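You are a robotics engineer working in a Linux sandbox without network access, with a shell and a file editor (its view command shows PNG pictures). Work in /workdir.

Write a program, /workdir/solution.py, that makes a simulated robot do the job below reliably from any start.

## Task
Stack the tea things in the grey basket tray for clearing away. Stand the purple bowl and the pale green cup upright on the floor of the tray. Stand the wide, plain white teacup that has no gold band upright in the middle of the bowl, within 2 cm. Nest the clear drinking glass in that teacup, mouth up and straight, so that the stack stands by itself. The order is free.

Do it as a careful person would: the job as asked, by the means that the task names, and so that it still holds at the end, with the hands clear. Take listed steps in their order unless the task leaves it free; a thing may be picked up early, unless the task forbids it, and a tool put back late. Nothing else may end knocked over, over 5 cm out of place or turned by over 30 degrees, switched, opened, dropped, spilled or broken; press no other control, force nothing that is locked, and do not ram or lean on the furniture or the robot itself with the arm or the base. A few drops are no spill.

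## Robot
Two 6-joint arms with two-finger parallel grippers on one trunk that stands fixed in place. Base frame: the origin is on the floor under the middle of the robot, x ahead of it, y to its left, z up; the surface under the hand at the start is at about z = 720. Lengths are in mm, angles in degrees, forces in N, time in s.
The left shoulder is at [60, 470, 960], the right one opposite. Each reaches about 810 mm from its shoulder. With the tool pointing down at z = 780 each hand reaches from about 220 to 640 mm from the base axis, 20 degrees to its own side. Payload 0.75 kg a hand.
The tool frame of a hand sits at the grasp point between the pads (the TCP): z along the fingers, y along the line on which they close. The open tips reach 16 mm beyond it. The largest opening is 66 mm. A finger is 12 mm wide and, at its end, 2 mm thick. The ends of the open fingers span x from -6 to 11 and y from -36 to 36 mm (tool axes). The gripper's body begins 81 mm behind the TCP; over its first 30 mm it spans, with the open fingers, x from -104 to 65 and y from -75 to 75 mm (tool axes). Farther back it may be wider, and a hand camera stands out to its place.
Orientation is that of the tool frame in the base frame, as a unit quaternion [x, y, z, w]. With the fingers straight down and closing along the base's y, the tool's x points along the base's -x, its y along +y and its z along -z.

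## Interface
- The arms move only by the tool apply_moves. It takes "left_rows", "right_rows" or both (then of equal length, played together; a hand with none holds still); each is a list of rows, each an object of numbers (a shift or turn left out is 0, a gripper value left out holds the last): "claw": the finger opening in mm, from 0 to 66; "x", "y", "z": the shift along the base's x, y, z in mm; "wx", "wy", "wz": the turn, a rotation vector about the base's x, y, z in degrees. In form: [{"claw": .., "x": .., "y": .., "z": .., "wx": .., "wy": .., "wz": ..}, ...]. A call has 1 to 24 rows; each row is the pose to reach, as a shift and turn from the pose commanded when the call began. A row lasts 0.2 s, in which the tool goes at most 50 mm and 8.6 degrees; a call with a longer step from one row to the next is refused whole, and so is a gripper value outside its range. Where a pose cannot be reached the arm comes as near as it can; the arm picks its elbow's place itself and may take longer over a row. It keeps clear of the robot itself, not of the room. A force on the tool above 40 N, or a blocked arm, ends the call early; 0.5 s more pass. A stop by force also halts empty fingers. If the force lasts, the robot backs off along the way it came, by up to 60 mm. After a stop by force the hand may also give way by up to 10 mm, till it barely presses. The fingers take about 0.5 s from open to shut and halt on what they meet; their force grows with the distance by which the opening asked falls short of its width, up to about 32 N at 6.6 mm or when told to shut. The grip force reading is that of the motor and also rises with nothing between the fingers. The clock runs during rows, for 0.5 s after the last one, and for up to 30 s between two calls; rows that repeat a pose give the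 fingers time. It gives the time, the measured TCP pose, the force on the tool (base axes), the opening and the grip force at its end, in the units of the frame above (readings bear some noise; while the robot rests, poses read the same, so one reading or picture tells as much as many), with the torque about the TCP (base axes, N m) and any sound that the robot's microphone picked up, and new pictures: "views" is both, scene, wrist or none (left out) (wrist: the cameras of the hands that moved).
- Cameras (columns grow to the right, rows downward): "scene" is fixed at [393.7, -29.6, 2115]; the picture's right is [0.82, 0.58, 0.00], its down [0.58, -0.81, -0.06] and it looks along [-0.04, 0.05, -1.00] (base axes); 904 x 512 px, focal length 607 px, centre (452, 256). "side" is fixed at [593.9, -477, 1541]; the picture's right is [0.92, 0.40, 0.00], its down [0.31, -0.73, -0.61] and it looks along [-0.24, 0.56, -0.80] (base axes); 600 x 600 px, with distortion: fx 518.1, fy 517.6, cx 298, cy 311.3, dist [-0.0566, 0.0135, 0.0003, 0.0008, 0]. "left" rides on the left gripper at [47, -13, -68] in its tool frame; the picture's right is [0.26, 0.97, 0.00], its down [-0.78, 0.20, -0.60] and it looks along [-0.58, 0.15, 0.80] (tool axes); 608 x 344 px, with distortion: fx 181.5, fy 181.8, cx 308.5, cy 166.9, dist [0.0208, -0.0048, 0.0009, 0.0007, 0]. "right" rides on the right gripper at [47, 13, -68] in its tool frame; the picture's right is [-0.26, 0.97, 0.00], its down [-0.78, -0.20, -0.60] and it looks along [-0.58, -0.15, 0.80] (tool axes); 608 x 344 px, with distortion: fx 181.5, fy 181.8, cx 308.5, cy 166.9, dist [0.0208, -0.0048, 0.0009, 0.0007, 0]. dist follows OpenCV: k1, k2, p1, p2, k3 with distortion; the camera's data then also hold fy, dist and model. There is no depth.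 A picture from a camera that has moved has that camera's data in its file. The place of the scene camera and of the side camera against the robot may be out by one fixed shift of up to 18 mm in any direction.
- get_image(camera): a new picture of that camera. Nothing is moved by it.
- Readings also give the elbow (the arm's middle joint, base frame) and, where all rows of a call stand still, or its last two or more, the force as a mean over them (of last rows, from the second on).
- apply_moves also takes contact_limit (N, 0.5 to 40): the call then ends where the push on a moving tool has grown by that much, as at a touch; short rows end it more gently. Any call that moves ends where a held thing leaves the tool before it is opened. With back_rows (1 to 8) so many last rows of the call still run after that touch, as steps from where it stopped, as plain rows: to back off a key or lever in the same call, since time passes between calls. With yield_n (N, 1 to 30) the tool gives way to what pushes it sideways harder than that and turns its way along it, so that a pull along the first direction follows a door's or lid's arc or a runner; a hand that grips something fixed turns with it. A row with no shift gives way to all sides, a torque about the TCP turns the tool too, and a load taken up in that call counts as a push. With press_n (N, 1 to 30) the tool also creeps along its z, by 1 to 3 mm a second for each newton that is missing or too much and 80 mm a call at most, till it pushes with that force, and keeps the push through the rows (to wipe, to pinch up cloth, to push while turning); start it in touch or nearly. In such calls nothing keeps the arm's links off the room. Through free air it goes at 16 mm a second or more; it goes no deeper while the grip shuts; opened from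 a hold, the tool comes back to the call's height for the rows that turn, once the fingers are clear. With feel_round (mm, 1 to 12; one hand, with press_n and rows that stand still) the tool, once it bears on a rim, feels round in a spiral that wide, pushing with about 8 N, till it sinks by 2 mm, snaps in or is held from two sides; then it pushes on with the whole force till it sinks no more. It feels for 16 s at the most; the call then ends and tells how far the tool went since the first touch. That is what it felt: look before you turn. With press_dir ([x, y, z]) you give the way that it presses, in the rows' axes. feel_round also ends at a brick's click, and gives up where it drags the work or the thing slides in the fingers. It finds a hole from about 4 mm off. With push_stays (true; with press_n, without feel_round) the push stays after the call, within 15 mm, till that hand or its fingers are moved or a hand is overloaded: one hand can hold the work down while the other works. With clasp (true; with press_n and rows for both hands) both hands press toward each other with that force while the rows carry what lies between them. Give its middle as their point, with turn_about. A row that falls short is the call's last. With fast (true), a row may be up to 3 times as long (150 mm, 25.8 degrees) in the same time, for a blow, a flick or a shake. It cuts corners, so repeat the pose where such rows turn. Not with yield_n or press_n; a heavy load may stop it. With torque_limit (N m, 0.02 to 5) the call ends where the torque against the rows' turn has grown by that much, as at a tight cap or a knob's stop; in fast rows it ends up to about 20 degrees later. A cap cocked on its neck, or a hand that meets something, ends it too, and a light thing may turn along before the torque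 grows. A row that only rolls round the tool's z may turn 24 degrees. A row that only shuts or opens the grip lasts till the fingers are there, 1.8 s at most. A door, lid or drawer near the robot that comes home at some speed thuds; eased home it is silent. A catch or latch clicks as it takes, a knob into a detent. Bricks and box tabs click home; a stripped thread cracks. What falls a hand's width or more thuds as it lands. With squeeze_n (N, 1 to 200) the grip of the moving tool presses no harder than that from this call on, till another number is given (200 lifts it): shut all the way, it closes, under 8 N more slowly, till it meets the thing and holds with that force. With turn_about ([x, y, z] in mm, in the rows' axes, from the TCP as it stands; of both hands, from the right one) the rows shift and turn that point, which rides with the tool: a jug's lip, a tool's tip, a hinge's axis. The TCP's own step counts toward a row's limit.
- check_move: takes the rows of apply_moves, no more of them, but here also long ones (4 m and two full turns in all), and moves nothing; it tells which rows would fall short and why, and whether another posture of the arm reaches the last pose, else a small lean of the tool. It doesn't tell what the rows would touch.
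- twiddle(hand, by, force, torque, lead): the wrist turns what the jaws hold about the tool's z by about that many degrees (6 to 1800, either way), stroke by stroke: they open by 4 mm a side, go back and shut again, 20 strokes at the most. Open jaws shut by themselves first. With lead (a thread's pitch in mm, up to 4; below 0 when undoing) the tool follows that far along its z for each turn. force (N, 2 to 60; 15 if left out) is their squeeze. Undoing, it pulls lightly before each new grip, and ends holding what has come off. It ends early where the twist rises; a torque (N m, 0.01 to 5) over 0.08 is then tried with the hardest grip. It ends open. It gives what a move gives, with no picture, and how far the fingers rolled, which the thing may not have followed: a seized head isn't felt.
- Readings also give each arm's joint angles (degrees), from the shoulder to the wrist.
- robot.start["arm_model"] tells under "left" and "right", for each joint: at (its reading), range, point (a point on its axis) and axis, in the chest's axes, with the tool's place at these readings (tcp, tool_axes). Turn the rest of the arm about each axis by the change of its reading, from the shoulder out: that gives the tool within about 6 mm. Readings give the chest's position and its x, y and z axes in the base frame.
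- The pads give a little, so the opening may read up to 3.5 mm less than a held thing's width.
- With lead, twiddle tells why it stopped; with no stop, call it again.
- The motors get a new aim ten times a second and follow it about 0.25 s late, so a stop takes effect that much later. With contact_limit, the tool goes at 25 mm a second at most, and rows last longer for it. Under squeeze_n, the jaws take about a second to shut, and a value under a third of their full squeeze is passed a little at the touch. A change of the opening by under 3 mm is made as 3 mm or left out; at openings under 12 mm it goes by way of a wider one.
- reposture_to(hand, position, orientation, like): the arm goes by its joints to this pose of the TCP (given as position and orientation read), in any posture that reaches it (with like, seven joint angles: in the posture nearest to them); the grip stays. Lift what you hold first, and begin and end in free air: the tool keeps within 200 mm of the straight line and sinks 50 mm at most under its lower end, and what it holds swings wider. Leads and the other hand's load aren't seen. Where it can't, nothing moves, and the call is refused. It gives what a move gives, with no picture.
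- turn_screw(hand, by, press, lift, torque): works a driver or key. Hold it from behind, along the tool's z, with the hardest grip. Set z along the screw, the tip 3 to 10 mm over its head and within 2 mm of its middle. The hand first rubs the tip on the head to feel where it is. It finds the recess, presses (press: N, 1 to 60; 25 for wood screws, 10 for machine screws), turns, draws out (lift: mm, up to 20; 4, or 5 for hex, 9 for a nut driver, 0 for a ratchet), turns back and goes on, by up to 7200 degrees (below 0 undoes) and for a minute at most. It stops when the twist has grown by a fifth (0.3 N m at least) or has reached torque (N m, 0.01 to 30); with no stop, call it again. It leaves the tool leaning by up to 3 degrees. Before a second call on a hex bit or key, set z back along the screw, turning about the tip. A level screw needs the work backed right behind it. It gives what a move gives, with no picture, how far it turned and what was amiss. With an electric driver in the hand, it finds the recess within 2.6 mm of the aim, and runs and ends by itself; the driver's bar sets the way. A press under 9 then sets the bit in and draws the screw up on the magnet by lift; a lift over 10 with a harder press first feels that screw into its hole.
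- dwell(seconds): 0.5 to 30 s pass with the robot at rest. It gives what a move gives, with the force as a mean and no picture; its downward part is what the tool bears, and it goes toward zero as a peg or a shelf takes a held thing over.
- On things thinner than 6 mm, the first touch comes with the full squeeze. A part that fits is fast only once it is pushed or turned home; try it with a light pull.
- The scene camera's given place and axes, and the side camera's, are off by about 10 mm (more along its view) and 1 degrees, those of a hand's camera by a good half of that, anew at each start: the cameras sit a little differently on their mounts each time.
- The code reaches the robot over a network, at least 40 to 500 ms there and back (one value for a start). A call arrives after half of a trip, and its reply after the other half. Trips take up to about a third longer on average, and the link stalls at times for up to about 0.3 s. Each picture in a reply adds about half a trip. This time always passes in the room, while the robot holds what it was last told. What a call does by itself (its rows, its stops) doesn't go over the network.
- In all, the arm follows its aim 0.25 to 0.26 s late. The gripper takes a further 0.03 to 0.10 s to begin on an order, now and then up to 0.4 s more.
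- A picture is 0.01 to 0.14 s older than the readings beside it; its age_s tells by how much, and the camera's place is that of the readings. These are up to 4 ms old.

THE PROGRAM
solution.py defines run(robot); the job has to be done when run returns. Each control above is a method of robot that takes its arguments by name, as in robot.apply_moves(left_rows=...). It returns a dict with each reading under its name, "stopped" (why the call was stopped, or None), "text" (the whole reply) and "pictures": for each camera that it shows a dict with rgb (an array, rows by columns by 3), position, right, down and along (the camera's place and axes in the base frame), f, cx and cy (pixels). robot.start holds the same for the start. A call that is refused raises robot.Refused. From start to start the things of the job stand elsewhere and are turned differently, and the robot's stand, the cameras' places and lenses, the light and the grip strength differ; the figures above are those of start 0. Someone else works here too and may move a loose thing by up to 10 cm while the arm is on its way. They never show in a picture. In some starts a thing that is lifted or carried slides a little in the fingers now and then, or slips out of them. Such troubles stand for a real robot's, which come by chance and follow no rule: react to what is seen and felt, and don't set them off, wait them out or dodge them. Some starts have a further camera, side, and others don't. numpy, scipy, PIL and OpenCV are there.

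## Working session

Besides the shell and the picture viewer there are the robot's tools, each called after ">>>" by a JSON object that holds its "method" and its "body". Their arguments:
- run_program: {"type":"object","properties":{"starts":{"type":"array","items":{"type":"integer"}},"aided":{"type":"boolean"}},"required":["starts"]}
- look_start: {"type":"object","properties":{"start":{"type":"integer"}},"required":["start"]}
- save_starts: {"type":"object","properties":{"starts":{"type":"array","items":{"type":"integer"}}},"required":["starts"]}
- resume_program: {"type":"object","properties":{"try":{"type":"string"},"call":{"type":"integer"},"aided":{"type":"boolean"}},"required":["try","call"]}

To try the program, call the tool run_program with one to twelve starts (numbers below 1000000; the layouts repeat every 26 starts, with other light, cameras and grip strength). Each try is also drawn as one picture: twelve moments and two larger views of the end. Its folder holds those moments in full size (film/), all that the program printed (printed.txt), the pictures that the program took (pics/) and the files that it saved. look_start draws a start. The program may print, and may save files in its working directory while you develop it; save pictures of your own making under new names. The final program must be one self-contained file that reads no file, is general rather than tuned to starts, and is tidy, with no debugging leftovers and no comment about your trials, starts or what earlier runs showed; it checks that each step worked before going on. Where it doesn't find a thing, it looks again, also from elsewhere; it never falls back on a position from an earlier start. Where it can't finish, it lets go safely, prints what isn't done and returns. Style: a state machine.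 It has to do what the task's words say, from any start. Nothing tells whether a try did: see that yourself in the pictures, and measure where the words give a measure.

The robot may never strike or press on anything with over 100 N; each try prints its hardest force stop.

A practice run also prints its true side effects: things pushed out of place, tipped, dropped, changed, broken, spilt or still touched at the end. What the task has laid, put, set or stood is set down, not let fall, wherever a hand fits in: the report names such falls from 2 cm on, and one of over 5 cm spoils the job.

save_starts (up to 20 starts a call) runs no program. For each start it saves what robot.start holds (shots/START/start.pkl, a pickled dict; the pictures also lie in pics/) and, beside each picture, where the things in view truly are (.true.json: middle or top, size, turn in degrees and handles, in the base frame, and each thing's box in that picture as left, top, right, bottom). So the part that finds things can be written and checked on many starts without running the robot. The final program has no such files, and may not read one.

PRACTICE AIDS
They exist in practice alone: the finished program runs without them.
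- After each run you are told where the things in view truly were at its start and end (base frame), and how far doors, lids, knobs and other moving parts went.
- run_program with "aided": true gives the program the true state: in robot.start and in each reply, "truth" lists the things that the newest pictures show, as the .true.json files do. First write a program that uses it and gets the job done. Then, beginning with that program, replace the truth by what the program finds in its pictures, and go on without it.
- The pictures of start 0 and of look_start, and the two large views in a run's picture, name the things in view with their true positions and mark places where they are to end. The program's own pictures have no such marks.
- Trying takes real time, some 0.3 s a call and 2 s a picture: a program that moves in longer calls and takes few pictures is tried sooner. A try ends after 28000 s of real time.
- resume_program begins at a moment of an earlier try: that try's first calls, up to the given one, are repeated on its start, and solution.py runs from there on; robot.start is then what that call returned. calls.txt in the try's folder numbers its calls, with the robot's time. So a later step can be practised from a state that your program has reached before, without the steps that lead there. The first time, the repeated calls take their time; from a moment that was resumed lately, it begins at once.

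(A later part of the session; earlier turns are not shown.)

>>> {"method": "run_program", "body": {"starts": [3,44,7,9,12,16,20,23], "aided": true}}

```text
start 3: the program ran to its end; ended at 433 s after 207 calls; force stops 0; side effects: none; picture: runs/029_start3/film.png
truly, at the start (base frame, mm): purple plastic bowl middle [340.0, 277.0, 760.0], turned -121.0 degrees; grey basket tray top [376.0, -15.0, 723.0], turned -94.0 degrees; gold-banded cup middle [435.0, -254.0, 755.0], turned -90.0 degrees; teacup middle [520.0, 228.0, 751.0], turned -90.0 degrees; purple tub top [340.0, 277.0, 724.0], turned -121.0 degrees; drinking glass middle [320.0, -240.0, 774.0], turned -90.0 degrees; teacup top [520.0, 240.0, 727.0], turned -90.0 degrees; grey basket tray middle [376.0, -15.0, 754.0], turned -94.0 degrees; pink tea box lid middle [520.0, -405.0, 765.0], turned 25.0 degrees; small paper scrap middle [654.0, -23.0, 721.0], its own corners [[649.0, -12.0, 721.0], [649.0, -34.0, 721.0], [659.0, -34.0, 721.0], [659.0, -12.0, 720.0]], 100% lying open; pink tea box middle [520.0, -405.0, 743.0], turned 25.0 degrees
truly, at the end (base frame, mm): purple plastic bowl middle [308.0, -1.0, 763.0], turned -122.0 degrees; grey basket tray top [376.0, -15.0, 723.0], turned -94.0 degrees; gold-banded cup middle [461.0, -63.0, 758.0], turned 30.0 degrees; teacup middle [309.0, -7.0, 758.0], turned -119.0 degrees; purple tub top [308.0, -1.0, 727.0], turned -122.0 degrees; drinking glass middle [315.0, 4.0, 793.0], turned 51.0 degrees; teacup top [315.0, 3.0, 734.0], turned -119.0 degrees; left zip lip middle [231.0, -595.0, 723.0], turned -86.0 degrees; clear zip bag middle [298.0, -650.0, 727.0]; pink tea box lid middle [520.0, -405.0, 765.0],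 turned 25.0 degrees; middle zip lip middle [235.0, -655.0, 723.0], turned -86.0 degrees; pink tea box middle [520.0, -405.0, 743.0], turned 25.0 degrees; pink sugar box lid middle [565.0, -500.0, 765.0], turned 28.0 degrees; right zip lip middle [239.0, -714.0, 723.0], turned -86.0 degrees; bag clip arm middle [482.0, -614.0, 725.0], turned to 0.0 degrees (shut 0.0, open 70.0); yellow bag clip middle [483.0, -619.0, 725.0], turned 62.0 degrees
truly, parts that move: bag clip catch turns from 0 (shut) to 35 (open) degrees: -0 at the start, -0 to -0 on the way, -0 at the end; bag clip arm turns from 0 (shut) to 70 (open) degrees: 0 at the start, 0 to 0 on the way, 0 at the end
lift: staged fall

start 44: the program ran to its end; ended at 386 s after 208 calls; force stops 0; side effects: none; picture: runs/029_start44/film.png
truly, at the start (base frame, mm): purple plastic bowl middle [282.0, 353.0, 760.0], turned -127.0 degrees; grey basket tray top [403.0, -18.0, 723.0], turned -85.0 degrees; gold-banded cup middle [435.0, -254.0, 755.0], turned -90.0 degrees; teacup middle [520.0, 228.0, 751.0], turned -90.0 degrees; purple tub top [282.0, 353.0, 724.0], turned -127.0 degrees; drinking glass middle [320.0, -240.0, 774.0], turned -90.0 degrees; teacup top [520.0, 240.0, 727.0], turned -90.0 degrees; grey basket tray middle [403.0, -18.0, 754.0], turned -85.0 degrees; small paper scrap middle [654.0, -23.0, 721.0], its own corners [[649.0, -12.0, 721.0], [649.0, -34.0, 721.0], [659.0, -34.0, 721.0], [659.0, -12.0, 720.0]], 100% lying open; pink tea box lid middle [520.0, -405.0, 765.0], turned 25.0 degrees; paper napkin middle [627.0, 403.0, 725.0], its own corners [[582.0, 457.0, 724.0], [599.0, 340.0, 725.0], [672.0, 350.0, 725.0], [656.0, 467.0, 725.0]],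 100% lying open; paper napkin middle [630.0, 407.0, 724.0], its own corners [[587.0, 461.0, 724.0], [599.0, 344.0, 724.0], [673.0, 352.0, 724.0], [661.0, 469.0, 724.0]], 100% lying open; paper napkin middle [636.0, 399.0, 724.0], its own corners [[600.0, 458.0, 724.0], [599.0, 340.0, 724.0], [673.0, 340.0, 724.0], [674.0, 458.0, 724.0]], 100% lying open
truly, at the end (base frame, mm): purple plastic bowl middle [342.0, -5.0, 763.0], turned -84.0 degrees; grey basket tray top [403.0, -18.0, 723.0], turned -85.0 degrees; gold-banded cup middle [496.0, -66.0, 758.0], turned 21.0 degrees; teacup middle [344.0, -13.0, 758.0], turned -117.0 degrees; purple tub top [342.0, -5.0, 727.0], turned -84.0 degrees; drinking glass middle [349.0, -2.0, 793.0], turned -12.0 degrees; teacup top [349.0, -2.0, 734.0], turned -117.0 degrees; left zip lip middle [231.0, -595.0, 723.0], turned -86.0 degrees; pink tea box lid middle [520.0, -405.0, 765.0], turned 25.0 degrees; clear zip bag middle [298.0, -650.0, 727.0]; middle zip lip middle [235.0, -655.0, 723.0], turned -86.0 degrees; pink tea box middle [520.0, -405.0, 743.0], turned 25.0 degrees; pink sugar box lid middle [565.0, -500.0, 765.0], turned 28.0 degrees; bag clip catch middle [505.0, -572.0, 725.0], turned to -0.0 degrees (shut 0.0, open 35.0); bag clip arm middle [482.0, -614.0, 725.0], turned to 0.0 degrees (shut 0.0, open 70.0); right zip lip middle [239.0, -714.0, 723.0], turned -86.0 degrees
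truly, parts that move: bag clip catch turns from 0 (shut) to 35 (open) degrees: -0 at the start, -0 to -0 on the way, -0 at the end; bag clip arm turns from 0 (shut) to 70 (open) degrees: 0 at the start, 0 to 0 on the way, 0 at the end
lift: staged fall

start 7: the program ran to its end; ended at 530 s after 252 calls; force stops 1, the hardest at 40 N; side effects: none; picture: runs/029_start7/film.png
truly, at the start (base frame, mm): purple plastic bowl middle [319.0, 280.0, 760.0], turned -168.0 degrees; grey basket tray top [453.0, -52.0, 723.0], turned 93.0 degrees; gold-banded cup middle [435.0, -304.0, 755.0], turned -90.0 degrees; teacup middle [520.0, 178.0, 751.0], turned -90.0 degrees; purple tub top [319.0, 280.0, 724.0], turned -168.0 degrees; drinking glass middle [320.0, -290.0, 774.0], turned -90.0 degrees; teacup top [520.0, 190.0, 727.0], turned -90.0 degrees; grey basket tray middle [453.0, -52.0, 754.0], turned 93.0 degrees
truly, at the end (base frame, mm): purple plastic bowl middle [389.0, -30.0, 763.0], turned 71.0 degrees; grey basket tray top [453.0, -52.0, 723.0], turned 93.0 degrees; gold-banded cup middle [521.0, -93.0, 758.0], turned 73.0 degrees; teacup middle [385.0, -37.0, 758.0], turned -128.0 degrees; purple tub top [389.0, -30.0, 727.0], turned 71.0 degrees; drinking glass middle [393.0, -28.0, 793.0], turned -86.0 degrees; teacup top [392.0, -28.0, 734.0], turned -128.0 degrees; pink tea box lid middle [520.0, -455.0, 765.0], turned 25.0 degrees; left zip lip middle [231.0, -645.0, 723.0], turned -86.0 degrees; pink tea box middle [520.0, -455.0, 743.0], turned 25.0 degrees; clear zip bag middle [298.0, -700.0, 727.0]; middle zip lip middle [235.0, -705.0, 723.0], turned -86.0 degrees; pink sugar box lid middle [565.0, -550.0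, 765.0], turned 28.0 degrees; bag clip arm middle [482.0, -663.0, 725.0], turned to 0.0 degrees (shut 0.0, open 70.0); pink sugar box middle [565.0, -550.0, 743.0], turned 28.0 degrees; yellow bag clip middle [483.0, -669.0, 725.0], turned 62.0 degrees
truly, parts that move: bag clip arm turns from 0 (shut) to 70 (open) degrees: 0 at the start, 0 to 0 on the way, 0 at the end; bag clip catch turns from 0 (shut) to 35 (open) degrees: -0 at the start, -0 to -0 on the way, -0 at the end; kettle lid turns from 0 (shut) to 82 (open) degrees: -0 at the start, -0 to -0 on the way, -0 at the end
approach: the pale green cup is not where it was
lift: staged fall
set_down: the drinking glass rests on something

start 9: the program ran to its end; ended at 706 s after 324 calls; force stops 1, the hardest at 40 N; side effects: none; picture: runs/029_start9/film.png
truly, at the start (base frame, mm): purple plastic bowl middle [321.0, 372.0, 760.0], turned 56.0 degrees; grey basket tray top [460.0, -11.0, 723.0], turned -90.0 degrees; gold-banded cup middle [435.0, -254.0, 755.0], turned -90.0 degrees; teacup middle [520.0, 228.0, 751.0], turned -90.0 degrees; purple tub top [321.0, 372.0, 724.0], turned 56.0 degrees; drinking glass middle [320.0, -240.0, 774.0], turned -90.0 degrees; teacup top [520.0, 240.0, 727.0], turned -90.0 degrees; grey basket tray middle [460.0, -11.0, 754.0], turned -90.0 degrees; paper napkin middle [627.0, 404.0, 725.0], its own corners [[582.0, 457.0, 724.0], [599.0, 340.0, 725.0], [672.0, 350.0, 725.0], [656.0, 467.0, 725.0]], 100% lying open; paper napkin middle [630.0, 407.0, 724.0], its own corners [[587.0, 462.0, 724.0], [599.0, 344.0, 724.0], [673.0, 352.0, 724.0], [660.0, 469.0, 724.0]], 100% lying open; paper napkin middle [636.0, 399.0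, 724.0], its own corners [[599.0, 458.0, 724.0], [599.0, 340.0, 724.0], [673.0, 340.0, 724.0], [673.0, 458.0, 724.0]], 100% lying open; small paper scrap middle [654.0, -23.0, 721.0], its own corners [[649.0, -12.0, 721.0], [649.0, -34.0, 721.0], [659.0, -34.0, 721.0], [659.0, -12.0, 720.0]], 100% lying open; pink tea box lid middle [520.0, -405.0, 765.0], turned 25.0 degrees
truly, at the end (base frame, mm): purple plastic bowl middle [395.0, -3.0, 763.0], turned -110.0 degrees; grey basket tray top [460.0, -11.0, 723.0], turned -90.0 degrees; gold-banded cup middle [536.0, -77.0, 758.0], turned -10.0 degrees; teacup middle [396.0, -11.0, 758.0], turned -117.0 degrees; purple tub top [395.0, -3.0, 727.0], turned -110.0 degrees; drinking glass middle [401.0, 0.0, 793.0], turned -10.0 degrees; teacup top [401.0, 0.0, 734.0], turned -117.0 degrees; left zip lip middle [231.0, -595.0, 723.0], turned -86.0 degrees; clear zip bag middle [298.0, -650.0, 727.0]; pink tea box lid middle [520.0, -405.0, 765.0], turned 25.0 degrees; middle zip lip middle [235.0, -655.0, 723.0], turned -86.0 degrees; pink tea box middle [520.0, -405.0, 743.0], turned 25.0 degrees; pink sugar box lid middle [565.0, -500.0, 765.0], turned 28.0 degrees; bag clip catch middle [505.0, -572.0, 725.0], turned to -0.0 degrees (shut 0.0, open 35.0); right zip lip middle [239.0, -714.0, 723.0], turned -86.0 degrees; bag clip arm middle [482.0, -613.0, 725.0], turned to 0.0 degrees (shut 0.0, open 70.0)
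truly, parts that move: bag clip catch turns from 0 (shut) to 35 (open) degrees: -0 at the start, -0 to -0 on the way, -0 at the end; bag clip arm turns from 0 (shut) to 70 (open) degrees: 0 at the start, 0 to 0 on the way, 0 at the end
approach: the pale green cup is not where it was
lift: staged fall
approach: the drinking glass is not where it was
take: the drinking glass is not where it was
approach: the drinking glass is not where it was
take: the right arm was stopped: stopped in row 9 (right hand): the force on the tool passed its limit at 40 N (the readings are from after the stop); the commanded pose is now the measured one

start 12: the program ran to its end; ended at 447 s after 229 calls; force stops 0; side effects: none; picture: runs/029_start12/film.png
truly, at the start (base frame, mm): purple plastic bowl middle [360.0, 211.0, 760.0], turned -89.0 degrees; grey basket tray top [440.0, -50.0, 723.0], turned -90.0 degrees; gold-banded cup middle [435.0, -304.0, 755.0], turned -90.0 degrees; teacup middle [520.0, 178.0, 751.0], turned -90.0 degrees; purple tub top [360.0, 211.0, 724.0], turned -89.0 degrees; drinking glass middle [320.0, -290.0, 774.0], turned -90.0 degrees; teacup top [520.0, 190.0, 727.0], turned -90.0 degrees; grey basket tray middle [440.0, -50.0, 754.0], turned -90.0 degrees; paper napkin middle [627.0, 353.0, 725.0], its own corners [[582.0, 407.0, 724.0], [599.0, 290.0, 725.0], [672.0, 300.0, 725.0], [656.0, 417.0, 725.0]], 100% lying open; paper napkin middle [630.0, 357.0, 724.0], its own corners [[587.0, 411.0, 724.0], [599.0, 294.0, 724.0], [673.0, 302.0, 724.0], [661.0, 419.0, 724.0]], 100% lying open; paper napkin middle [636.0, 349.0, 724.0], its own corners [[600.0, 408.0, 724.0], [599.0, 290.0, 724.0], [673.0, 290.0, 724.0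], [673.0, 408.0, 724.0]], 100% lying open; small paper scrap middle [654.0, -73.0, 721.0], its own corners [[649.0, -62.0, 721.0], [649.0, -84.0, 721.0], [659.0, -84.0, 721.0], [659.0, -62.0, 720.0]], 100% lying open; pink tea box lid middle [520.0, -455.0, 765.0], turned 25.0 degrees
truly, at the end (base frame, mm): purple plastic bowl middle [377.0, -30.0, 763.0], turned 167.0 degrees; grey basket tray top [440.0, -50.0, 723.0], turned -90.0 degrees; gold-banded cup middle [522.0, -105.0, 758.0], turned 15.0 degrees; teacup middle [373.0, -41.0, 758.0], turned -130.0 degrees; purple tub top [377.0, -30.0, 727.0], turned 167.0 degrees; drinking glass middle [381.0, -31.0, 793.0], turned 166.0 degrees; teacup top [381.0, -32.0, 734.0], turned -130.0 degrees; pink tea box lid middle [520.0, -455.0, 765.0], turned 25.0 degrees; left zip lip middle [231.0, -645.0, 723.0], turned -86.0 degrees; pink tea box middle [520.0, -455.0, 743.0], turned 25.0 degrees; clear zip bag middle [298.0, -700.0, 727.0]; middle zip lip middle [235.0, -705.0, 723.0], turned -86.0 degrees; pink sugar box lid middle [565.0, -550.0, 765.0], turned 28.0 degrees; pink sugar box middle [565.0, -550.0, 743.0], turned 28.0 degrees; right zip lip middle [239.0, -764.0, 723.0], turned -86.0 degrees
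truly, parts that move: bag clip arm turns from 0 (shut) to 70 (open) degrees: 0 at the start, 0 to 0 on the way, 0 at the end; bag clip catch turns from 0 (shut) to 35 (open) degrees: -0 at the start, -0 to -0 on the way, -0 at the end
lift: staged fall

start 16: the program ran to its end; ended at 394 s after 209 calls; force stops 0; side effects: none; picture: runs/029_start16/film.png
truly, at the start (base frame, mm): purple plastic bowl middle [291.0, 324.0, 760.0], turned -78.0 degrees; grey basket tray top [379.0, -23.0, 723.0], turned 98.0 degrees; gold-banded cup middle [435.0, -254.0, 755.0], turned -90.0 degrees; teacup middle [520.0, 228.0, 751.0], turned -90.0 degrees; purple tub top [291.0, 324.0, 724.0], turned -78.0 degrees; drinking glass middle [320.0, -240.0, 774.0], turned -90.0 degrees; teacup top [520.0, 240.0, 727.0], turned -90.0 degrees; grey basket tray middle [379.0, -23.0, 754.0], turned 98.0 degrees
truly, at the end (base frame, mm): purple plastic bowl middle [320.0, -14.0, 763.0], turned -48.0 degrees; grey basket tray top [379.0, -23.0, 723.0], turned 98.0 degrees; gold-banded cup middle [474.0, -67.0, 758.0], turned 27.0 degrees; teacup middle [316.0, -22.0, 758.0], turned -131.0 degrees; purple tub top [320.0, -14.0, 727.0], turned -48.0 degrees; drinking glass middle [324.0, -13.0, 793.0], turned -43.0 degrees; teacup top [324.0, -13.0, 734.0], turned -131.0 degrees; left zip lip middle [231.0, -595.0, 723.0], turned -86.0 degrees; clear zip bag middle [298.0, -650.0, 727.0]; middle zip lip middle [235.0, -655.0, 723.0], turned -86.0 degrees; pink tea box lid middle [520.0, -405.0, 765.0], turned 25.0 degrees; pink tea box middle [520.0, -405.0, 743.0], turned 25.0 degrees; right zip lip middle [239.0, -714.0, 723.0], turned -86.0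 degrees; pink sugar box lid middle [565.0, -500.0, 765.0], turned 28.0 degrees; bag clip catch middle [505.0, -572.0, 725.0], turned to -0.0 degrees (shut 0.0, open 35.0); bag clip arm middle [482.0, -614.0, 725.0], turned to 0.0 degrees (shut 0.0, open 70.0)
truly, parts that move: bag clip catch turns from 0 (shut) to 35 (open) degrees: -0 at the start, -0 to -0 on the way, -0 at the end; bag clip arm turns from 0 (shut) to 70 (open) degrees: 0 at the start, 0 to 0 on the way, 0 at the end
lift: staged fall

start 20: the program ran to its end; ended at 552 s after 253 calls; force stops 0; side effects: none; picture: runs/029_start20/film.png
truly, at the start (base frame, mm): purple plastic bowl middle [290.0, 263.0, 760.0], turned -8.0 degrees; grey basket tray top [440.0, 0.0, 723.0], turned -90.0 degrees; gold-banded cup middle [435.0, -254.0, 755.0], turned -90.0 degrees; teacup middle [520.0, 228.0, 751.0], turned -90.0 degrees; purple tub top [290.0, 263.0, 724.0], turned -8.0 degrees; drinking glass middle [320.0, -240.0, 774.0], turned -90.0 degrees; teacup top [520.0, 240.0, 727.0], turned -90.0 degrees; grey basket tray middle [440.0, 0.0, 754.0], turned -90.0 degrees; small paper scrap middle [654.0, -23.0, 721.0], its own corners [[649.0, -12.0, 721.0], [649.0, -34.0, 721.0], [659.0, -34.0, 721.0], [659.0, -12.0, 720.0]], 100% lying open; pink tea box lid middle [520.0, -405.0, 765.0], turned 25.0 degrees
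truly, at the end (base frame, mm): purple plastic bowl middle [375.0, -4.0, 763.0], turned -131.0 degrees; grey basket tray top [440.0, 0.0, 723.0], turned -90.0 degrees; gold-banded cup middle [519.0, -58.0, 758.0], turned 30.0 degrees; teacup middle [376.0, -14.0, 758.0], turned -118.0 degrees; purple tub top [375.0, -4.0, 727.0], turned -131.0 degrees; drinking glass middle [382.0, -4.0, 793.0], turned -75.0 degrees; teacup top [381.0, -4.0, 734.0], turned -118.0 degrees; left zip lip middle [231.0, -595.0, 723.0], turned -86.0 degrees; clear zip bag middle [298.0, -650.0, 727.0]; middle zip lip middle [235.0, -655.0, 723.0], turned -86.0 degrees; pink tea box lid middle [520.0, -405.0, 765.0], turned 25.0 degrees; pink tea box middle [520.0, -405.0, 743.0], turned 25.0 degrees; right zip lip middle [239.0, -714.0, 723.0], turned -86.0 degrees; pink sugar box lid middle [565.0, -500.0, 765.0], turned 28.0 degrees; bag clip catch middle [505.0, -572.0, 725.0], turned to -0.0 degrees (shut 0.0, open 35.0); bag clip arm middle [482.0, -613.0, 725.0], turned to 0.0 degrees (shut 0.0, open 70.0)
truly, parts that move: bag clip catch turns from 0 (shut) to 35 (open) degrees: -0 at the start, -0 to -0 on the way, -0 at the end; bag clip arm turns from 0 (shut) to 70 (open) degrees: 0 at the start, 0 to 0 on the way, 0 at the end
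lift: staged fall
take: the drinking glass is not where it was

start 23: the program ran to its end; ended at 396 s after 210 calls; force stops 0; side effects: none; picture: runs/029_start23/film.png
truly, at the start (base frame, mm): purple plastic bowl middle [324.0, 368.0, 760.0], turned -151.0 degrees; grey basket tray top [467.0, -37.0, 723.0], turned -91.0 degrees; gold-banded cup middle [435.0, -254.0, 755.0], turned -90.0 degrees; teacup middle [520.0, 228.0, 751.0], turned -90.0 degrees; purple tub top [324.0, 368.0, 724.0], turned -151.0 degrees; drinking glass middle [320.0, -240.0, 774.0], turned -90.0 degrees; teacup top [520.0, 240.0, 727.0], turned -90.0 degrees; grey basket tray middle [467.0, -37.0, 754.0], turned -91.0 degrees; pink tea box lid middle [520.0, -405.0, 765.0], turned 25.0 degrees
truly, at the end (base frame, mm): purple plastic bowl middle [402.0, -8.0, 763.0], turned 59.0 degrees; grey basket tray top [467.0, -37.0, 723.0], turned -91.0 degrees; gold-banded cup middle [530.0, -85.0, 758.0], turned 62.0 degrees; teacup middle [401.0, -23.0, 758.0], turned -135.0 degrees; purple tub top [402.0, -8.0, 727.0], turned 59.0 degrees; drinking glass middle [410.0, -14.0, 793.0], turned 37.0 degrees; teacup top [410.0, -15.0, 734.0], turned -135.0 degrees; left zip lip middle [231.0, -595.0, 723.0], turned -86.0 degrees; pink tea box lid middle [520.0, -405.0, 765.0], turned 25.0 degrees; clear zip bag middle [298.0, -650.0, 727.0]; middle zip lip middle [235.0, -655.0, 723.0], turned -86.0 degrees; pink tea box middle [520.0, -405.0, 743.0], turned 25.0 degrees; pink sugar box lid middle [565.0, -500.0, 765.0], turned 28.0 degrees; bag clip catch middle [505.0, -572.0, 725.0], turned to -0.0 degrees (shut 0.0, open 35.0); bag clip arm middle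 [482.0, -613.0, 725.0], turned to 0.0 degrees (shut 0.0, open 70.0); right zip lip middle [239.0, -714.0, 723.0], turned -86.0 degrees
truly, parts that move: bag clip catch turns from 0 (shut) to 35 (open) degrees: -0 at the start, -0 to -0 on the way, -0 at the end; bag clip arm turns from 0 (shut) to 70 (open) degrees: 0 at the start, 0 to 0 on the way, 0 at the end
lift: staged fall
```

```bash
cd /workdir && for s in 7 9 20; do echo "=== $s"; sed -n '/STAGED/,$p' runs/029_start$s/trace.txt | grep -E "STAGED|TROUBLE|grip |locate| at |STOP|held|== (turn|set_down|rel)" | cut -c1-200 | head -60; done
```

```text
=== 7
149 STAGED way 16 [ 327.3 -288.8  720.2] {'name': 'drinking glass', 'centre': [404.0, -259.0, 751.0], 'size': [72.0, 70.0, 108.0], 'yaw': -71.0, 'tilt': 84, 'foot_top_z': [704.0, 797.0]}
158  locate glass 4 True [ 359.2 -277.6  746.9  -29.5   80.4   -3.9] TRUE [ 404. -259.  704.] tilt 84 yaw -71.0
158  grip right [ 0.2  0.1 28.4] laid pitch -86
160  at glass [ 357.6 -277.4  747.   -30.5   80.1   -3.2] TRUE [ 404. -259.  704.] tilt 84 yaw -71.0
162  at glass [ 357.8 -277.6  746.9  -30.4   80.1   -3.2] TRUE [ 404. -259.  704.] tilt 84 yaw -71.0
164  at glass [ 358.  -277.5  746.6  -30.5   79.9   -3.2] TRUE [ 404. -259.  704.] tilt 84 yaw -71.0
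166  at glass [ 358.6 -277.3  745.9  -30.1   79.5   -3.3] TRUE [ 404. -259.  704.] tilt 84 yaw -71.0
168 == turn_round glass cpu 28
173 == set_down glass cpu 28
175   move right [ 325.7 -289.1  744.5] v 4 err [ 1.7  1.4 16.6  0.3 -0.3 -0.5] F [ 3.5  2.2 -4.7] w 55.6 elb 127 j6 102 STOP stopped in row 6 (right hand): the force on the tool passed its limit at 4
175 !! TROUBLE set_down the drinking glass rests on something
189  locate glass 4 True [ 323.2 -257.9  746.5   77.8   34.9   -5.8] TRUE [ 339. -306.  698.] tilt 84 yaw -158.0
189  grip right [-33.3   2.   98.7]  pitch 32
192  at glass [ 323.6 -257.6  745.1   77.3   33.4   -6.6] TRUE [ 339. -306.  698.] tilt 84 yaw -158.0
194  at glass [ 324.  -256.5  745.    77.3   33.6   -6.5] TRUE [ 339. -306.  698.] tilt 84 yaw -158.0
196  at glass [ 324.4 -255.8  744.8   77.3   33.6   -6.5] TRUE [ 339. -306.  698.] tilt 84 yaw -158.0
198  at glass [ 323.6 -256.7  744.8   77.2   33.8   -6.3] TRUE [ 339. -306.  698.] tilt 84 yaw -158.0
201  held glass [ 0.  0. -0. -0. -0. -0.] [ 323.  -256.3  764.4   77.2   33.7   -7.3] TRUE [ 339. -307.  716.] tilt 81 yaw -162.0
204  held glass [-0.3  1.1 -0.2 -0.8 -0.3  0.6] [ 322.5 -254.   792.5   -0.7   -0.5   -6.3] TRUE [ 317. -256.  791.] tilt 3 yaw 177.0
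207  held glass [-0.5  2.6 -0.2  2.6 -0.2 -0.7] [ 324.8 -288.4  795.5    2.4   -0.7  -16. ] TRUE [ 319. -294.  795.] tilt 2 yaw 168.0
210  held glass [ 0.  0.  0. -0. -0. -0.] [ 326.4 -288.9  755.8   -0.    -0.2  -15.2] TRUE [ 322. -293.  754.] tilt 5 yaw 168.0
213  held glass [ 0.  0.  0. -0. -0. -0.] [ 325.2 -289.2  731.7   -0.2    0.2  -15.1] TRUE [ 321. -293.  730.] tilt 5 yaw 169.0
213 == set_down glass cpu 36
214 == release glass cpu 36
217  at glass [ 324.7 -296.3  718.9   -0.1    0.2  -15. ] TRUE [ 320. -298.  720.] tilt 0 yaw 168.0
221  grip right [10.7 30.5 85.7]  pitch -0
223  at glass [ 325.1 -298.2  719.1   -0.2    0.4  -15. ] TRUE [ 320. -298.  720.] tilt 0 yaw 168.0
225  at glass [ 323.9 -298.5  719.1   -0.2    0.4  -15. ] TRUE [ 320. -298.  720.] tilt 0 yaw 168.0
227  at glass [ 324.1 -297.2  719.3   -0.3    0.3  -15. ] TRUE [ 320. -298.  720.] tilt 0 yaw 168.0
229  at glass [ 324.5 -297.2  719.5   -0.2    0.2  -15. ] TRUE [ 320. -298.  720.] tilt 0 yaw 168.0
232  held glass [ 0.2  0.5 -2.   0.5  0.7  0.7] [ 322.7 -296.8  742.1    0.3    1.3  -14.4] TRUE [ 318. -297.  741.] tilt 2 yaw 170.0
234  held glass [ 0.  0.  0. -0.  0.  0.] [ 323.6 -297.8  830.9   -0.2   -0.1  -14.5] TRUE [ 318. -297.  831.] tilt 0 yaw 169.0
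237  held glass [-1.1 -3.9 -1.5 -1.6  0.4  0.2] [401.4 -29.  826.7  -0.5  -1.   90.2] TRUE [394. -30. 828.] tilt 1 yaw -86.0
237  at teacup [ 398.3  -27.2  727.6    0.1   -0.  -135. ] TRUE [396.2 -27.6 727. ] tilt 0 yaw -131.0
239  held glass [-0.3 -0.7 -1.  -0.2  0.  -0. ] [401.4 -27.2 805.7   0.1  -0.7  90.3] TRUE [393. -28. 807.] tilt 1 yaw -86.0
241  held glass [ 0.6  0.6  0.8  0.5 -0.2  0.2] [395.4 -27.8 772.9   0.    0.9  89.7] TRUE [390. -29. 773.] tilt 2 yaw -87.0
243  held glass [ 0.4  0.3 -0.7 -0.  -0.   0.1] [397.5 -27.7 749.    0.   -0.1  90. ] TRUE [391. -29. 750.] tilt 1 yaw -86.0
243 == set_down glass cpu 41
244 == release glass cpu 41
247  at glass [396.7 -26.8 738.3   0.    0.2  90. ] TRUE [393. -28. 738.] tilt 1 yaw -86.0
=== 9
149 STAGED way 350 [ 318.9 -235.2  719.5] {'name': 'drinking glass', 'centre': [415.0, -251.0, 751.0], 'size': [72.0, 70.0, 108.0], 'yaw': -90.0, 'tilt': 84, 'foot_top_z': [704.0, 797.0]}
159  locate glass 4 True [ 361.6 -246.5  746.9    1.6   85.3   -1. ] TRUE [ 415. -251.  704.] tilt 84 yaw -90.0
159  grip right [-0.2 -0.  23.6] laid pitch 85
163  at glass [ 363.6 -238.9  746.8   13.4   85.    -9. ] TRUE [ 415. -251.  704.] tilt 84 yaw -90.0
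165  at glass [ 362.  -240.7  746.8   13.4   85.1   -9. ] TRUE [ 415. -251.  704.] tilt 84 yaw -90.0
167 !! TROUBLE approach the drinking glass is not where it was
180  locate glass 4 True [ 361.6 -246.5  746.7    1.6   85.2   -1.1] TRUE [ 415. -251.  704.] tilt 84 yaw -90.0
180  grip right [-0.2 -0.  23.6] laid pitch 85
184  at glass [ 363.4 -242.2  746.6    9.3   85.    -6.3] TRUE [ 415. -251.  704.] tilt 84 yaw -90.0
186  at glass [ 362.6 -242.4  746.5    9.4   84.9   -6.3] TRUE [ 415. -251.  704.] tilt 84 yaw -90.0
188  at glass [ 362.3 -244.1  746.6    9.2   85.    -6.2] TRUE [ 415. -251.  704.] tilt 84 yaw -90.0
190 !! TROUBLE take the drinking glass is not where it was
202  locate glass 4 True [ 361.4 -246.6  746.8    1.5   85.2   -1. ] TRUE [ 415. -251.  704.] tilt 84 yaw -90.0
202  grip right [-0.2 -0.  23.6] laid pitch 85
206  at glass [ 363.2 -242.   746.8    9.6   85.1   -6.5] TRUE [ 415. -251.  704.] tilt 84 yaw -90.0
208  at glass [ 362.7 -243.3  746.8    8.5   85.1   -5.7] TRUE [ 415. -251.  704.] tilt 84 yaw -90.0
210 !! TROUBLE approach the drinking glass is not where it was
223  locate glass 4 True [ 472.3 -257.8  747.2  -18.   -83.2   -0.2] TRUE [ 415. -251.  704.] tilt 84 yaw -90.0
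223  grip right [ 0.2 -0.  23.6] laid pitch 85
225  at glass [ 467.7 -253.5  747.2  -18.3  -83.2   -0.4] TRUE [ 415. -251.  704.] tilt 84 yaw -90.0
227  at glass [ 474.2 -256.5  747.8  -19.1  -83.6   -0.9] TRUE [ 415. -251.  704.] tilt 84 yaw -90.0
229  at glass [ 477.5 -255.8  748.1  -19.3  -83.9   -1. ] TRUE [ 415. -251.  706.] tilt 84 yaw -93.0
231   move right [ 454.5 -250.5  750. ] v 8 err [ 7.   2.7 27.8  0.9 -1.6  0. ] F [ 1.4  1.1 -0.2] w 66.0 elb 95 j6 40 STOP stopped in row 9 (right hand): the force on the tool passed its limit at 40 
231 !! TROUBLE take the right arm was stopped: stopped in row 9 (right hand): the force on the tool passed its limit at 40 N (the readings are from after the stop); the commanded pose is now the measu
236  locate glass 3 True [ 422.7 -244.   747.7   13.    85.4   -8.7] TRUE [ 476. -256.  707.] tilt 84 yaw -99.0
236  grip right [-0.2 -0.  23.6] laid pitch 86
240  at glass [ 435.3 -245.9  747.4   11.8   85.4   -8. ] TRUE [ 476. -256.  707.] tilt 84 yaw -99.0
242  at glass [ 434.8 -245.5  746.9   11.2   85.1   -7.6] TRUE [ 476. -256.  707.] tilt 84 yaw -99.0
244  at glass [ 434.2 -246.   746.4   10.5   84.7   -7.2] TRUE [ 476. -256.  707.] tilt 84 yaw -99.0
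246  at glass [ 431.1 -247.4  745.6   10.5   83.9   -7.3] TRUE [ 476. -255.  707.] tilt 84 yaw -99.0
249 == turn_round glass cpu 53
252 == set_down glass cpu 53
254 == release glass cpu 53
257  at glass [ 307.6 -211.4  746.5   71.9   45.9  -57.5] TRUE [ 336. -259.  707.] tilt 84 yaw -148.0
262  grip right [-18.4 -27.8  98.7]  pitch 32
265  at glass [ 307.  -211.2  746.    72.    45.7  -57.7] TRUE [ 336. -259.  707.] tilt 84 yaw -148.0
267  at glass [ 308.8 -209.7  746.1   71.9   45.7  -57.7] TRUE [ 336. -259.  707.] tilt 84 yaw -148.0
269  at glass [ 309.1 -210.   746.1   72.    45.6  -57.8] TRUE [ 336. -259.  707.] tilt 84 yaw -148.0
271  at glass [ 308.8 -210.   746.    71.9   45.4  -57.8] TRUE [ 336. -259.  707.] tilt 84 yaw -148.0
274  held glass [15.3 -0.6  4.   1.1 -7.4 -4.4] [ 309.7 -214.5  753.6   66.7   40.6  -63.7] TRUE [ 335. -264.  701.] tilt 71 yaw -152.0
277  held glass [ 5.6  0.5 -3.6  0.3 -3.1 -0.5] [ 312.2 -217.2  788.5   -2.    -1.5  -64.3] TRUE [ 311. -223.  786.] tilt 6 yaw -162.0
280  held glass [ 0.7 -0.7 -2.  -1.  -0.6  1.4] [ 321.3 -237.7  794.2   -1.     0.4  -58.3] TRUE [ 321. -245.  792.] tilt 6 yaw -159.0
282  held glass [-0.6  2.8 -0.9  1.5  1.1 -0.6] [ 322.6 -236.4  755.8    2.    -1.   -60.9] TRUE [ 319. -247.  756.] tilt 4 yaw -160.0
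284  held glass [ 0.  0.  0. -0. -0. -0.] [ 321.4 -235.7  731.7    0.1   -0.3  -60.1] TRUE [ 319. -244.  731.] tilt 6 yaw -160.0
284 == set_down glass cpu 57
285 == release glass cpu 57
288  at glass [ 314.6 -245.2  719.5    0.3   -0.1  -60. ] TRUE [ 316. -251.  720.] tilt 0 yaw -161.0
293  grip right [-6.  31.8 85.7]  pitch -0
295  at glass [ 314.5 -248.4  719.1   -0.1   -0.   -60. ] TRUE [ 316. -251.  720.] tilt 0 yaw -161.0
297  at glass [ 314.5 -249.4  718.9   -0.2   -0.3  -60. ] TRUE [ 316. -251.  720.] tilt 0 yaw -161.0
299  at glass [ 316.4 -247.1  719.2   -0.3   -0.2  -60. ] TRUE [ 316. -251.  720.] tilt 0 yaw -161.0
301  at glass [ 316.1 -247.3  719.4   -0.3   -0.3  -60. ] TRUE [ 316. -251.  720.] tilt 0 yaw -161.0
304  held glass [ 0.1 -0.6  1.4 -0.3  0.3  0.5] [ 316.2 -248.9  744.7   -0.8    0.5  -59. ] TRUE [ 317. -252.  743.] tilt 1 yaw -159.0
306  held glass [0.4 0.3 0.1 0.  0.1 0.3] [ 317.2 -250.1  830.8    0.3    0.2  -59.1] TRUE [ 318. -253.  830.] tilt 1 yaw -159.0
309  held glass [-0.4  0.8  0.1 -0.   0.  -0.3] [399.2   1.6 830.   -0.2   0.6  89.7] TRUE [400.  -3. 829.] tilt 1 yaw -10.0
309  at teacup [ 399.5    2.5  727.7   -0.1    0.1 -120. ] TRUE [401.7   0.1 727. ] tilt 0 yaw -117.0
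311  held glass [ 0.1  0.7 -0.5  0.1  0.   0. ] [397.5   0.3 804.6  -0.2   0.3  89.8] TRUE [398.  -4. 804.] tilt 1 yaw -10.0
313  held glass [-0.8 -0.4 -0.4 -0.1  0.1 -0.5] [398.8   3.6 774.2   0.1  -0.2  89.5] TRUE [399.  -1. 774.] tilt 0 yaw -10.0
315  held glass [ 0.4  1.  -0.   0.1  0.1  0.2] [400.5   2.8 748.7   0.    0.1  90.4] TRUE [401.  -1. 749.] tilt 0 yaw -9.0
315 == set_down glass cpu 62
=== 20
133 STAGED way 352 [ 329.8 -237.8  719. ] {'name': 'drinking glass', 'centre': [409.0, -249.0, 751.0], 'size': [72.0, 70.0, 108.0], 'yaw': -88.0, 'tilt': 84, 'foot_top_z': [704.0, 797.0]}
143  locate glass 4 True [ 365.9 -247.   746.4   -1.4   84.6    1. ] TRUE [ 409. -249.  704.] tilt 84 yaw -88.0
143  grip right [-0.2 -0.  23.6] laid pitch 85
147  at glass [ 368.2 -255.6  746.4   -4.5   84.5    3. ] TRUE [ 409. -249.  704.] tilt 84 yaw -88.0
149  at glass [ 368.1 -253.9  746.6   -3.    84.9    2. ] TRUE [ 409. -249.  704.] tilt 84 yaw -88.0
151  at glass [ 367.5 -253.3  747.    -2.7   85.4    1.8] TRUE [ 409. -249.  704.] tilt 84 yaw -88.0
153 !! TROUBLE take the drinking glass is not where it was
165  locate glass 4 True [ 367.3 -249.6  746.1   -6.5   84.6    4.3] TRUE [ 410. -248.  711.] tilt 85 yaw -86.0
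165  grip right [-0.2 -0.  23.6] laid pitch 85
169  at glass [ 369.4 -246.7  746.2   -3.9   85.     2.6] TRUE [ 410. -248.  711.] tilt 85 yaw -86.0
171  at glass [ 368.5 -249.   746.2   -5.3   85.3    3.5] TRUE [ 410. -248.  711.] tilt 85 yaw -86.0
173  at glass [ 367.4 -249.2  746.    -5.8   85.4    3.9] TRUE [ 410. -248.  711.] tilt 85 yaw -86.0
175  at glass [ 365.9 -253.2  745.5   -5.9   85.     4. ] TRUE [ 410. -248.  711.] tilt 85 yaw -86.0
178 == turn_round glass cpu 35
181 == set_down glass cpu 35
183 == release glass cpu 35
186  at glass [ 318.1 -217.1  747.1   72.6   45.3  -58. ] TRUE [ 336. -263.  711.] tilt 85 yaw -148.0
191  grip right [-18.4 -27.8  98.7]  pitch 32
194  at glass [ 319.5 -215.2  746.1   72.4   45.1  -58.1] TRUE [ 336. -263.  711.] tilt 85 yaw -148.0
196  at glass [ 319.2 -215.5  746.    72.4   45.   -58.1] TRUE [ 336. -263.  711.] tilt 85 yaw -148.0
198  at glass [ 319.7 -215.5  746.    72.4   44.9  -58.2] TRUE [ 336. -263.  711.] tilt 85 yaw -148.0
200  at glass [ 319.3 -215.1  745.9   72.4   44.7  -58.3] TRUE [ 336. -263.  711.] tilt 85 yaw -148.0
203  held glass [-9.5  6.   0.5  3.2  5.3  0.2] [ 323.5 -211.9  776.2   79.7   43.3  -62. ] TRUE [ 335. -263.  730.] tilt 84 yaw -148.0
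206  held glass [ 4.1 -1.1 -2.8 -0.4 -1.8 -0.5] [ 324.9 -214.7  789.1   -1.5   -0.2  -62. ] TRUE [ 313. -218.  786.] tilt 8 yaw -149.0
209  held glass [ 1.6 -0.4 -0.1 -0.3 -0.7 -0.1] [ 331.6 -240.   795.2   -0.7   -0.   -60.1] TRUE [ 319. -244.  793.] tilt 6 yaw -147.0
211  held glass [-1.   0.6 -0.3  0.3  0.7  0.1] [ 332.3 -237.7  756.9    0.9   -0.3  -59.8] TRUE [ 320. -243.  756.] tilt 5 yaw -146.0
213  held glass [ 0. -0. -0. -0. -0. -0.] [ 328.8 -236.4  732.     0.3   -0.1  -59.8] TRUE [ 316. -242.  730.] tilt 6 yaw -147.0
213 == set_down glass cpu 39
214 == release glass cpu 39
217  at glass [ 325.6 -247.5  719.7    0.1   -0.3  -60. ] TRUE [ 316. -251.  720.] tilt 0 yaw -147.0
222  grip right [-32.3   2.4  85.7]  pitch 0
224  at glass [ 326.7 -248.5  719.3    0.1   -0.2  -60. ] TRUE [ 316. -251.  720.] tilt 0 yaw -147.0
226  at glass [ 326.  -249.2  719.4    0.    -0.2  -60. ] TRUE [ 316. -251.  720.] tilt 0 yaw -147.0
228  at glass [ 326.6 -250.1  719.3    0.1   -0.2  -60. ] TRUE [ 316. -251.  720.] tilt 0 yaw -147.0
230  at glass [ 325.9 -249.8  719.5   -0.    -0.2  -60. ] TRUE [ 316. -251.  720.] tilt 0 yaw -147.0
233  held glass [ 0.6  0.6  3.1 -0.1 -1.   0.1] [ 324.6 -253.   743.1   -1.2    0.1  -59.7] TRUE [ 315. -253.  742.] tilt 1 yaw -149.0
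235  held glass [-0.2 -0.8 -0.3 -0.2 -0.1 -0.4] [ 325.7 -252.3  831.9   -0.1   -0.1  -60. ] TRUE [ 316. -255.  831.] tilt 0 yaw -149.0
238  held glass [ 0.9  1.3 -0.6  0.1 -0.3  0.9] [390.1  -2.1 828.9   0.   -0.2  15.6] TRUE [381.  -5. 829.] tilt 0 yaw -75.0
238  at teacup [ 389.2   -2.3  727.9   -0.2   -0.2 -120. ] TRUE [381.9  -3.  727. ] tilt 0 yaw -118.0
240  held glass [-0.  0. -0.  0.  0. -0.] [389.8  -1.5 806.5  -0.    0.   15.1] TRUE [381.  -4. 807.] tilt 0 yaw -75.0
242  held glass [ 0. -0. -0.  0.  0. -0.] [388.2  -2.2 774.2   0.1   0.   15.1] TRUE [379.  -5. 775.] tilt 0 yaw -75.0
244  held glass [ 0.1  0.   1.1  0.2 -0.2 -0.1] [388.6  -1.3 750.2   0.2  -0.1  15.2] TRUE [380.  -4. 750.] tilt 1 yaw -75.0
244 == set_down glass cpu 44
245 == release glass cpu 44
248  at glass [392.8  -0.2 737.9   0.8  -1.3  15. ] TRUE [382.  -4. 738.] tilt 0 yaw -75.0
```

```bash
cd /workdir && awk '$1>=158 && $1<=180' runs/029_start7/trace.txt | grep -v guess | cut -c1-210; echo; awk '$1>=159 && $1<=168' runs/029_start9/trace.txt | grep -v guess | grep -E "fit|move" | cut -c1-170| tail -14; python3 - <<'EOF'
import pickle
log=pickle.load(open('/workdir/runs/029_start7/log.pkl','rb'))
for i in range(171,177):
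    n,kw,r=log[i]
    print(i,n,r.get('right_joint angles'),r.get('right_position'),r.get('right_wrist_force'),r.get('right_elbow'),r.get('stopped'))
print(log[0][2]['arm_model']['right']['range'])
EOF
```

```text
158   fit#104 side tray 185/0.95 bowl 72/0.94 teacup 40/0.88 cup 41/0.63
158   fit#105 right glass 38/0.92 glass 50/0.74 glass 62/0.79 glass 59/0.78
158  locate glass 4 True [ 359.2 -277.6  746.9  -29.5   80.4   -3.9] TRUE [ 404. -259.  704.] tilt 84 yaw -71.0
158 == plan glass cpu 27
158  grip right [ 0.2  0.1 28.4] laid pitch -86
158 == approach glass cpu 27
159   move right [ 385.8 -267.8  895. ] v 30 err [-0.1 -0.   0.9  0.2  0.1 -0.2] F [-12.   -8.8   0.5] w 65.6 elb 107 j6 14 
160   fit#106 right tray 81/0.88 bowl 28/0.93 teacup 35/0.91 cup 20/1.00 glass 77/0.87
160  at glass [ 357.6 -277.4  747.   -30.5   80.1   -3.2] TRUE [ 404. -259.  704.] tilt 84 yaw -71.0
161   move right [ 384.1 -267.3  814. ] v 20 err [0.5 1.7 0.5 0.1 0.  0.1] F [2.4 2.7 6.3] w 65.6 elb 112 j6 13 
162   fit#107 right tray 93/0.84 bowl 31/0.97 teacup 0/0.00 cup 22/0.86 glass 106/0.89
162  at glass [ 357.8 -277.6  746.9  -30.4   80.1   -3.2] TRUE [ 404. -259.  704.] tilt 84 yaw -71.0
163   move right [ 384.3 -267.5  786.8] v 20 err [-0.2 -1.4 -0.8 -0.1  0.3  0.2] F [1.3 1.8 5.2] w 65.6 elb 112 j6 12 
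164   fit#108 right tray 100/0.69 bowl 18/1.00 teacup 0/0.00 cup 21/0.67 glass 125/0.84
164  at glass [ 358.  -277.5  746.6  -30.5   79.9   -3.2] TRUE [ 404. -259.  704.] tilt 84 yaw -71.0
164 == take glass cpu 28
165   move right [ 384.5 -267.4  748.6] v 8 err [ 1.4  1.8  1.5  0.3 -0.5 -0.1] F [-2.2 -2.5  5.5] w 65.6 elb 113 j6 13 
166   fit#109 right tray 73/0.49 bowl 0/0.00 teacup 0/0.00 cup 5/0.00 glass 135/0.78
166   fit#110 right tray 72/0.47 bowl 0/0.00 teacup 0/0.00 glass 135/0.79
166   fit#111 right bowl 0/0.00 teacup 0/0.00 glass 135/0.79
166  at glass [ 358.6 -277.3  745.9  -30.1   79.5   -3.3] TRUE [ 404. -259.  704.] tilt 84 yaw -71.0
167  w 55.4 TRUE [ 404. -259.  704.] tilt 84 yaw -71.0
167 == lift glass cpu 28
168   move right [ 386.3 -266.1  774.7] v 7 err [-1.6 -0.7 -2.3 -0.4  0.4  0.1] F [  7.    3.4 -11.6] w 55.6 elb 113 j6 13 
168 == turn_round glass cpu 28
169   move right [ 384.7 -266.8  857. ] v 14 err [-1.   1.1 -2.  -0.2  0.  -0.2] F [  0.    0.2 -13.4] w 55.6 elb 110 j6 14 
171   move right [ 325.7 -289.1  857. ] v 14 err [ 1.1 -1.5  0.4 -0.3  0.  -0.2] F [12.4  7.2 -6.7] w 55.6 elb 124 j6 102 
172   move right [ 325.7 -289.1  761.5] v 10 err [-1.7 -0.3  3.5 -0.  -0.2  0. ] F [ 1.  -0.4 15.3] w 55.6 elb 127 j6 102 
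173   move right [ 325.7 -289.1  761.5] v 10 err [-0.7  0.2  2.9  0.2  0.2 -0.1] F [-17.2  -8.5  25.6] w 55.6 elb 127 j6 101 
173 == set_down glass cpu 28
175   move right [ 325.7 -289.1  744.5] v 4 err [ 1.7  1.4 16.6  0.3 -0.3 -0.5] F [ 3.5  2.2 -4.7] w 55.6 elb 127 j6 102 STOP stopped in row 6 (right hand): the force on the tool passed its limit at 40 N (the r
175 !! TROUBLE set_down the drinking glass rests on something
175 == recover glass cpu 28
175 == let_down glass cpu 28
176   move right [ 327.4 -287.7  756. ] v 4 err [ 0.8  1.3  5.   0.2 -0.3 -0. ] F [-0.9 -2.   6.7] w 55.6 elb 127 j6 102 
177   move right [ 327.4 -287.7  751. ] v 4 err [ 1.7  1.2 10.   0.3 -0.5 -0.1] F [-6.6 -5.  32. ] w 55.6 elb 127 j6 102 
178 == recover glass cpu 28
179   move right [ 327.3 -287.8  797.3] v 8 err [-3.7 -2.8 -2.4 -0.5  0.9  0.1] F [ -1.2  -1.8 -10.5] w 65.6 elb 127 j6 102 
179 == retrace glass cpu 28
180   move right [ 323.6 -290.6  885. ] v 20 err [-0.2 -0.6 -1.3  0.2 -0.1 -0.1] F [ -1.1   0.3 -10.6] w 65.6 elb 122 j6 102 

159   fit#109 side tray 179/0.95 bowl 73/1.00 teacup 40/1.00 cup 39/1.00
159   fit#110 right glass 60/0.93 glass 66/0.94 glass 58/0.93 glass 101/0.80
162   move right [ 385.1 -247.   895. ] v 30 err [ 0.  -1.6 -0.2 -0.2 -0.2  0.1] F [-10.7  -7.9  -1.8] w 65.7 elb 105 j6 -147 
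163   fit#111 right tray 64/1.00 bowl 56/0.89 teacup 61/0.97 cup 30/0.77 glass 67/0.57
164   move right [ 387.7 -242.7  813.6] v 20 err [-1.1  1.6 -0.2  0.1  0.   0.2] F [1.7 0.7 5.4] w 65.7 elb 108 j6 -140 
165   fit#112 right tray 63/0.92 bowl 11/0.36 teacup 1/1.00 cup 0/0.00 glass 94/0.48
165   fit#113 right tray 62/0.92 teacup 1/1.00 cup 0/0.00 glass 94/0.48
166   move right [ 385.9 -244.4  786.6] v 20 err [ 0.4  0.5 -0.4 -0.1  0.2 -0.5] F [2.2 1.9 5.9] w 65.7 elb 108 j6 -139 
167   fit#114 right tray 65/0.98 bowl 0/0.00 teacup 0/0.00 cup 0/0.00 glass 114/0.35
167   fit#115 right tray 65/1.00 bowl 0/0.00 teacup 0/0.00 cup 0/0.00
168   move right [ 387.  -243.7  831.5] v 8 err [ 1.  -0.5  0.   0.4  0.   0. ] F [-0.2 -0.2 -9.6] w 65.7 elb 107 j6 -140 
171 apply_moves [33.6, 6.5, 0.0, 123.6, 0.4, 51.8, 102.1] [322.4, -294.3, 858.1] [12.4, 7.2, -6.7] [138.2, -418.1, 1251.0] None
172 apply_moves [34.0, 20.6, 0.0, 127.4, 0.5, 33.6, 102.3] [320.5, -293.1, 765.5] [1.0, -0.4, 15.3] [194.1, -380.1, 1219.8] None
173 apply_moves [33.7, 20.9, 0.0, 127.0, 1.3, 33.9, 101.4] [321.5, -292.6, 765.8] [-17.2, -8.5, 25.6] [195.0, -379.9, 1218.9] None
174 apply_moves [33.9, 21.6, 0.0, 126.8, 0.8, 32.7, 102.4] [324.6, -290.9, 762.0] [2.7, 1.5, -5.1] [197.9, -378.1, 1216.9] stopped in row 6 (right hand): the force on the tool passed its limit at 40 N (the readings are from after the stop); the commanded pose is now the measured one
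175 dwell [33.8, 21.6, 0.0, 126.8, 0.8, 32.9, 102.4] [323.8, -291.4, 761.9] [3.5, 2.2, -4.7] [197.9, -378.1, 1216.9] None
176 apply_moves [33.9, 21.6, 0.0, 126.8, 0.8, 32.5, 102.5] [324.7, -290.7, 761.9] [-0.9, -2.0, 6.7] [197.9, -378.1, 1216.9] None
[[-175.0, 175.0], [-104.0, 70.0], [0.0, 0.0], [2.0, 178.0], [-175.0, 175.0], [-105.0, 126.0], [-175.0, 175.0]]
```

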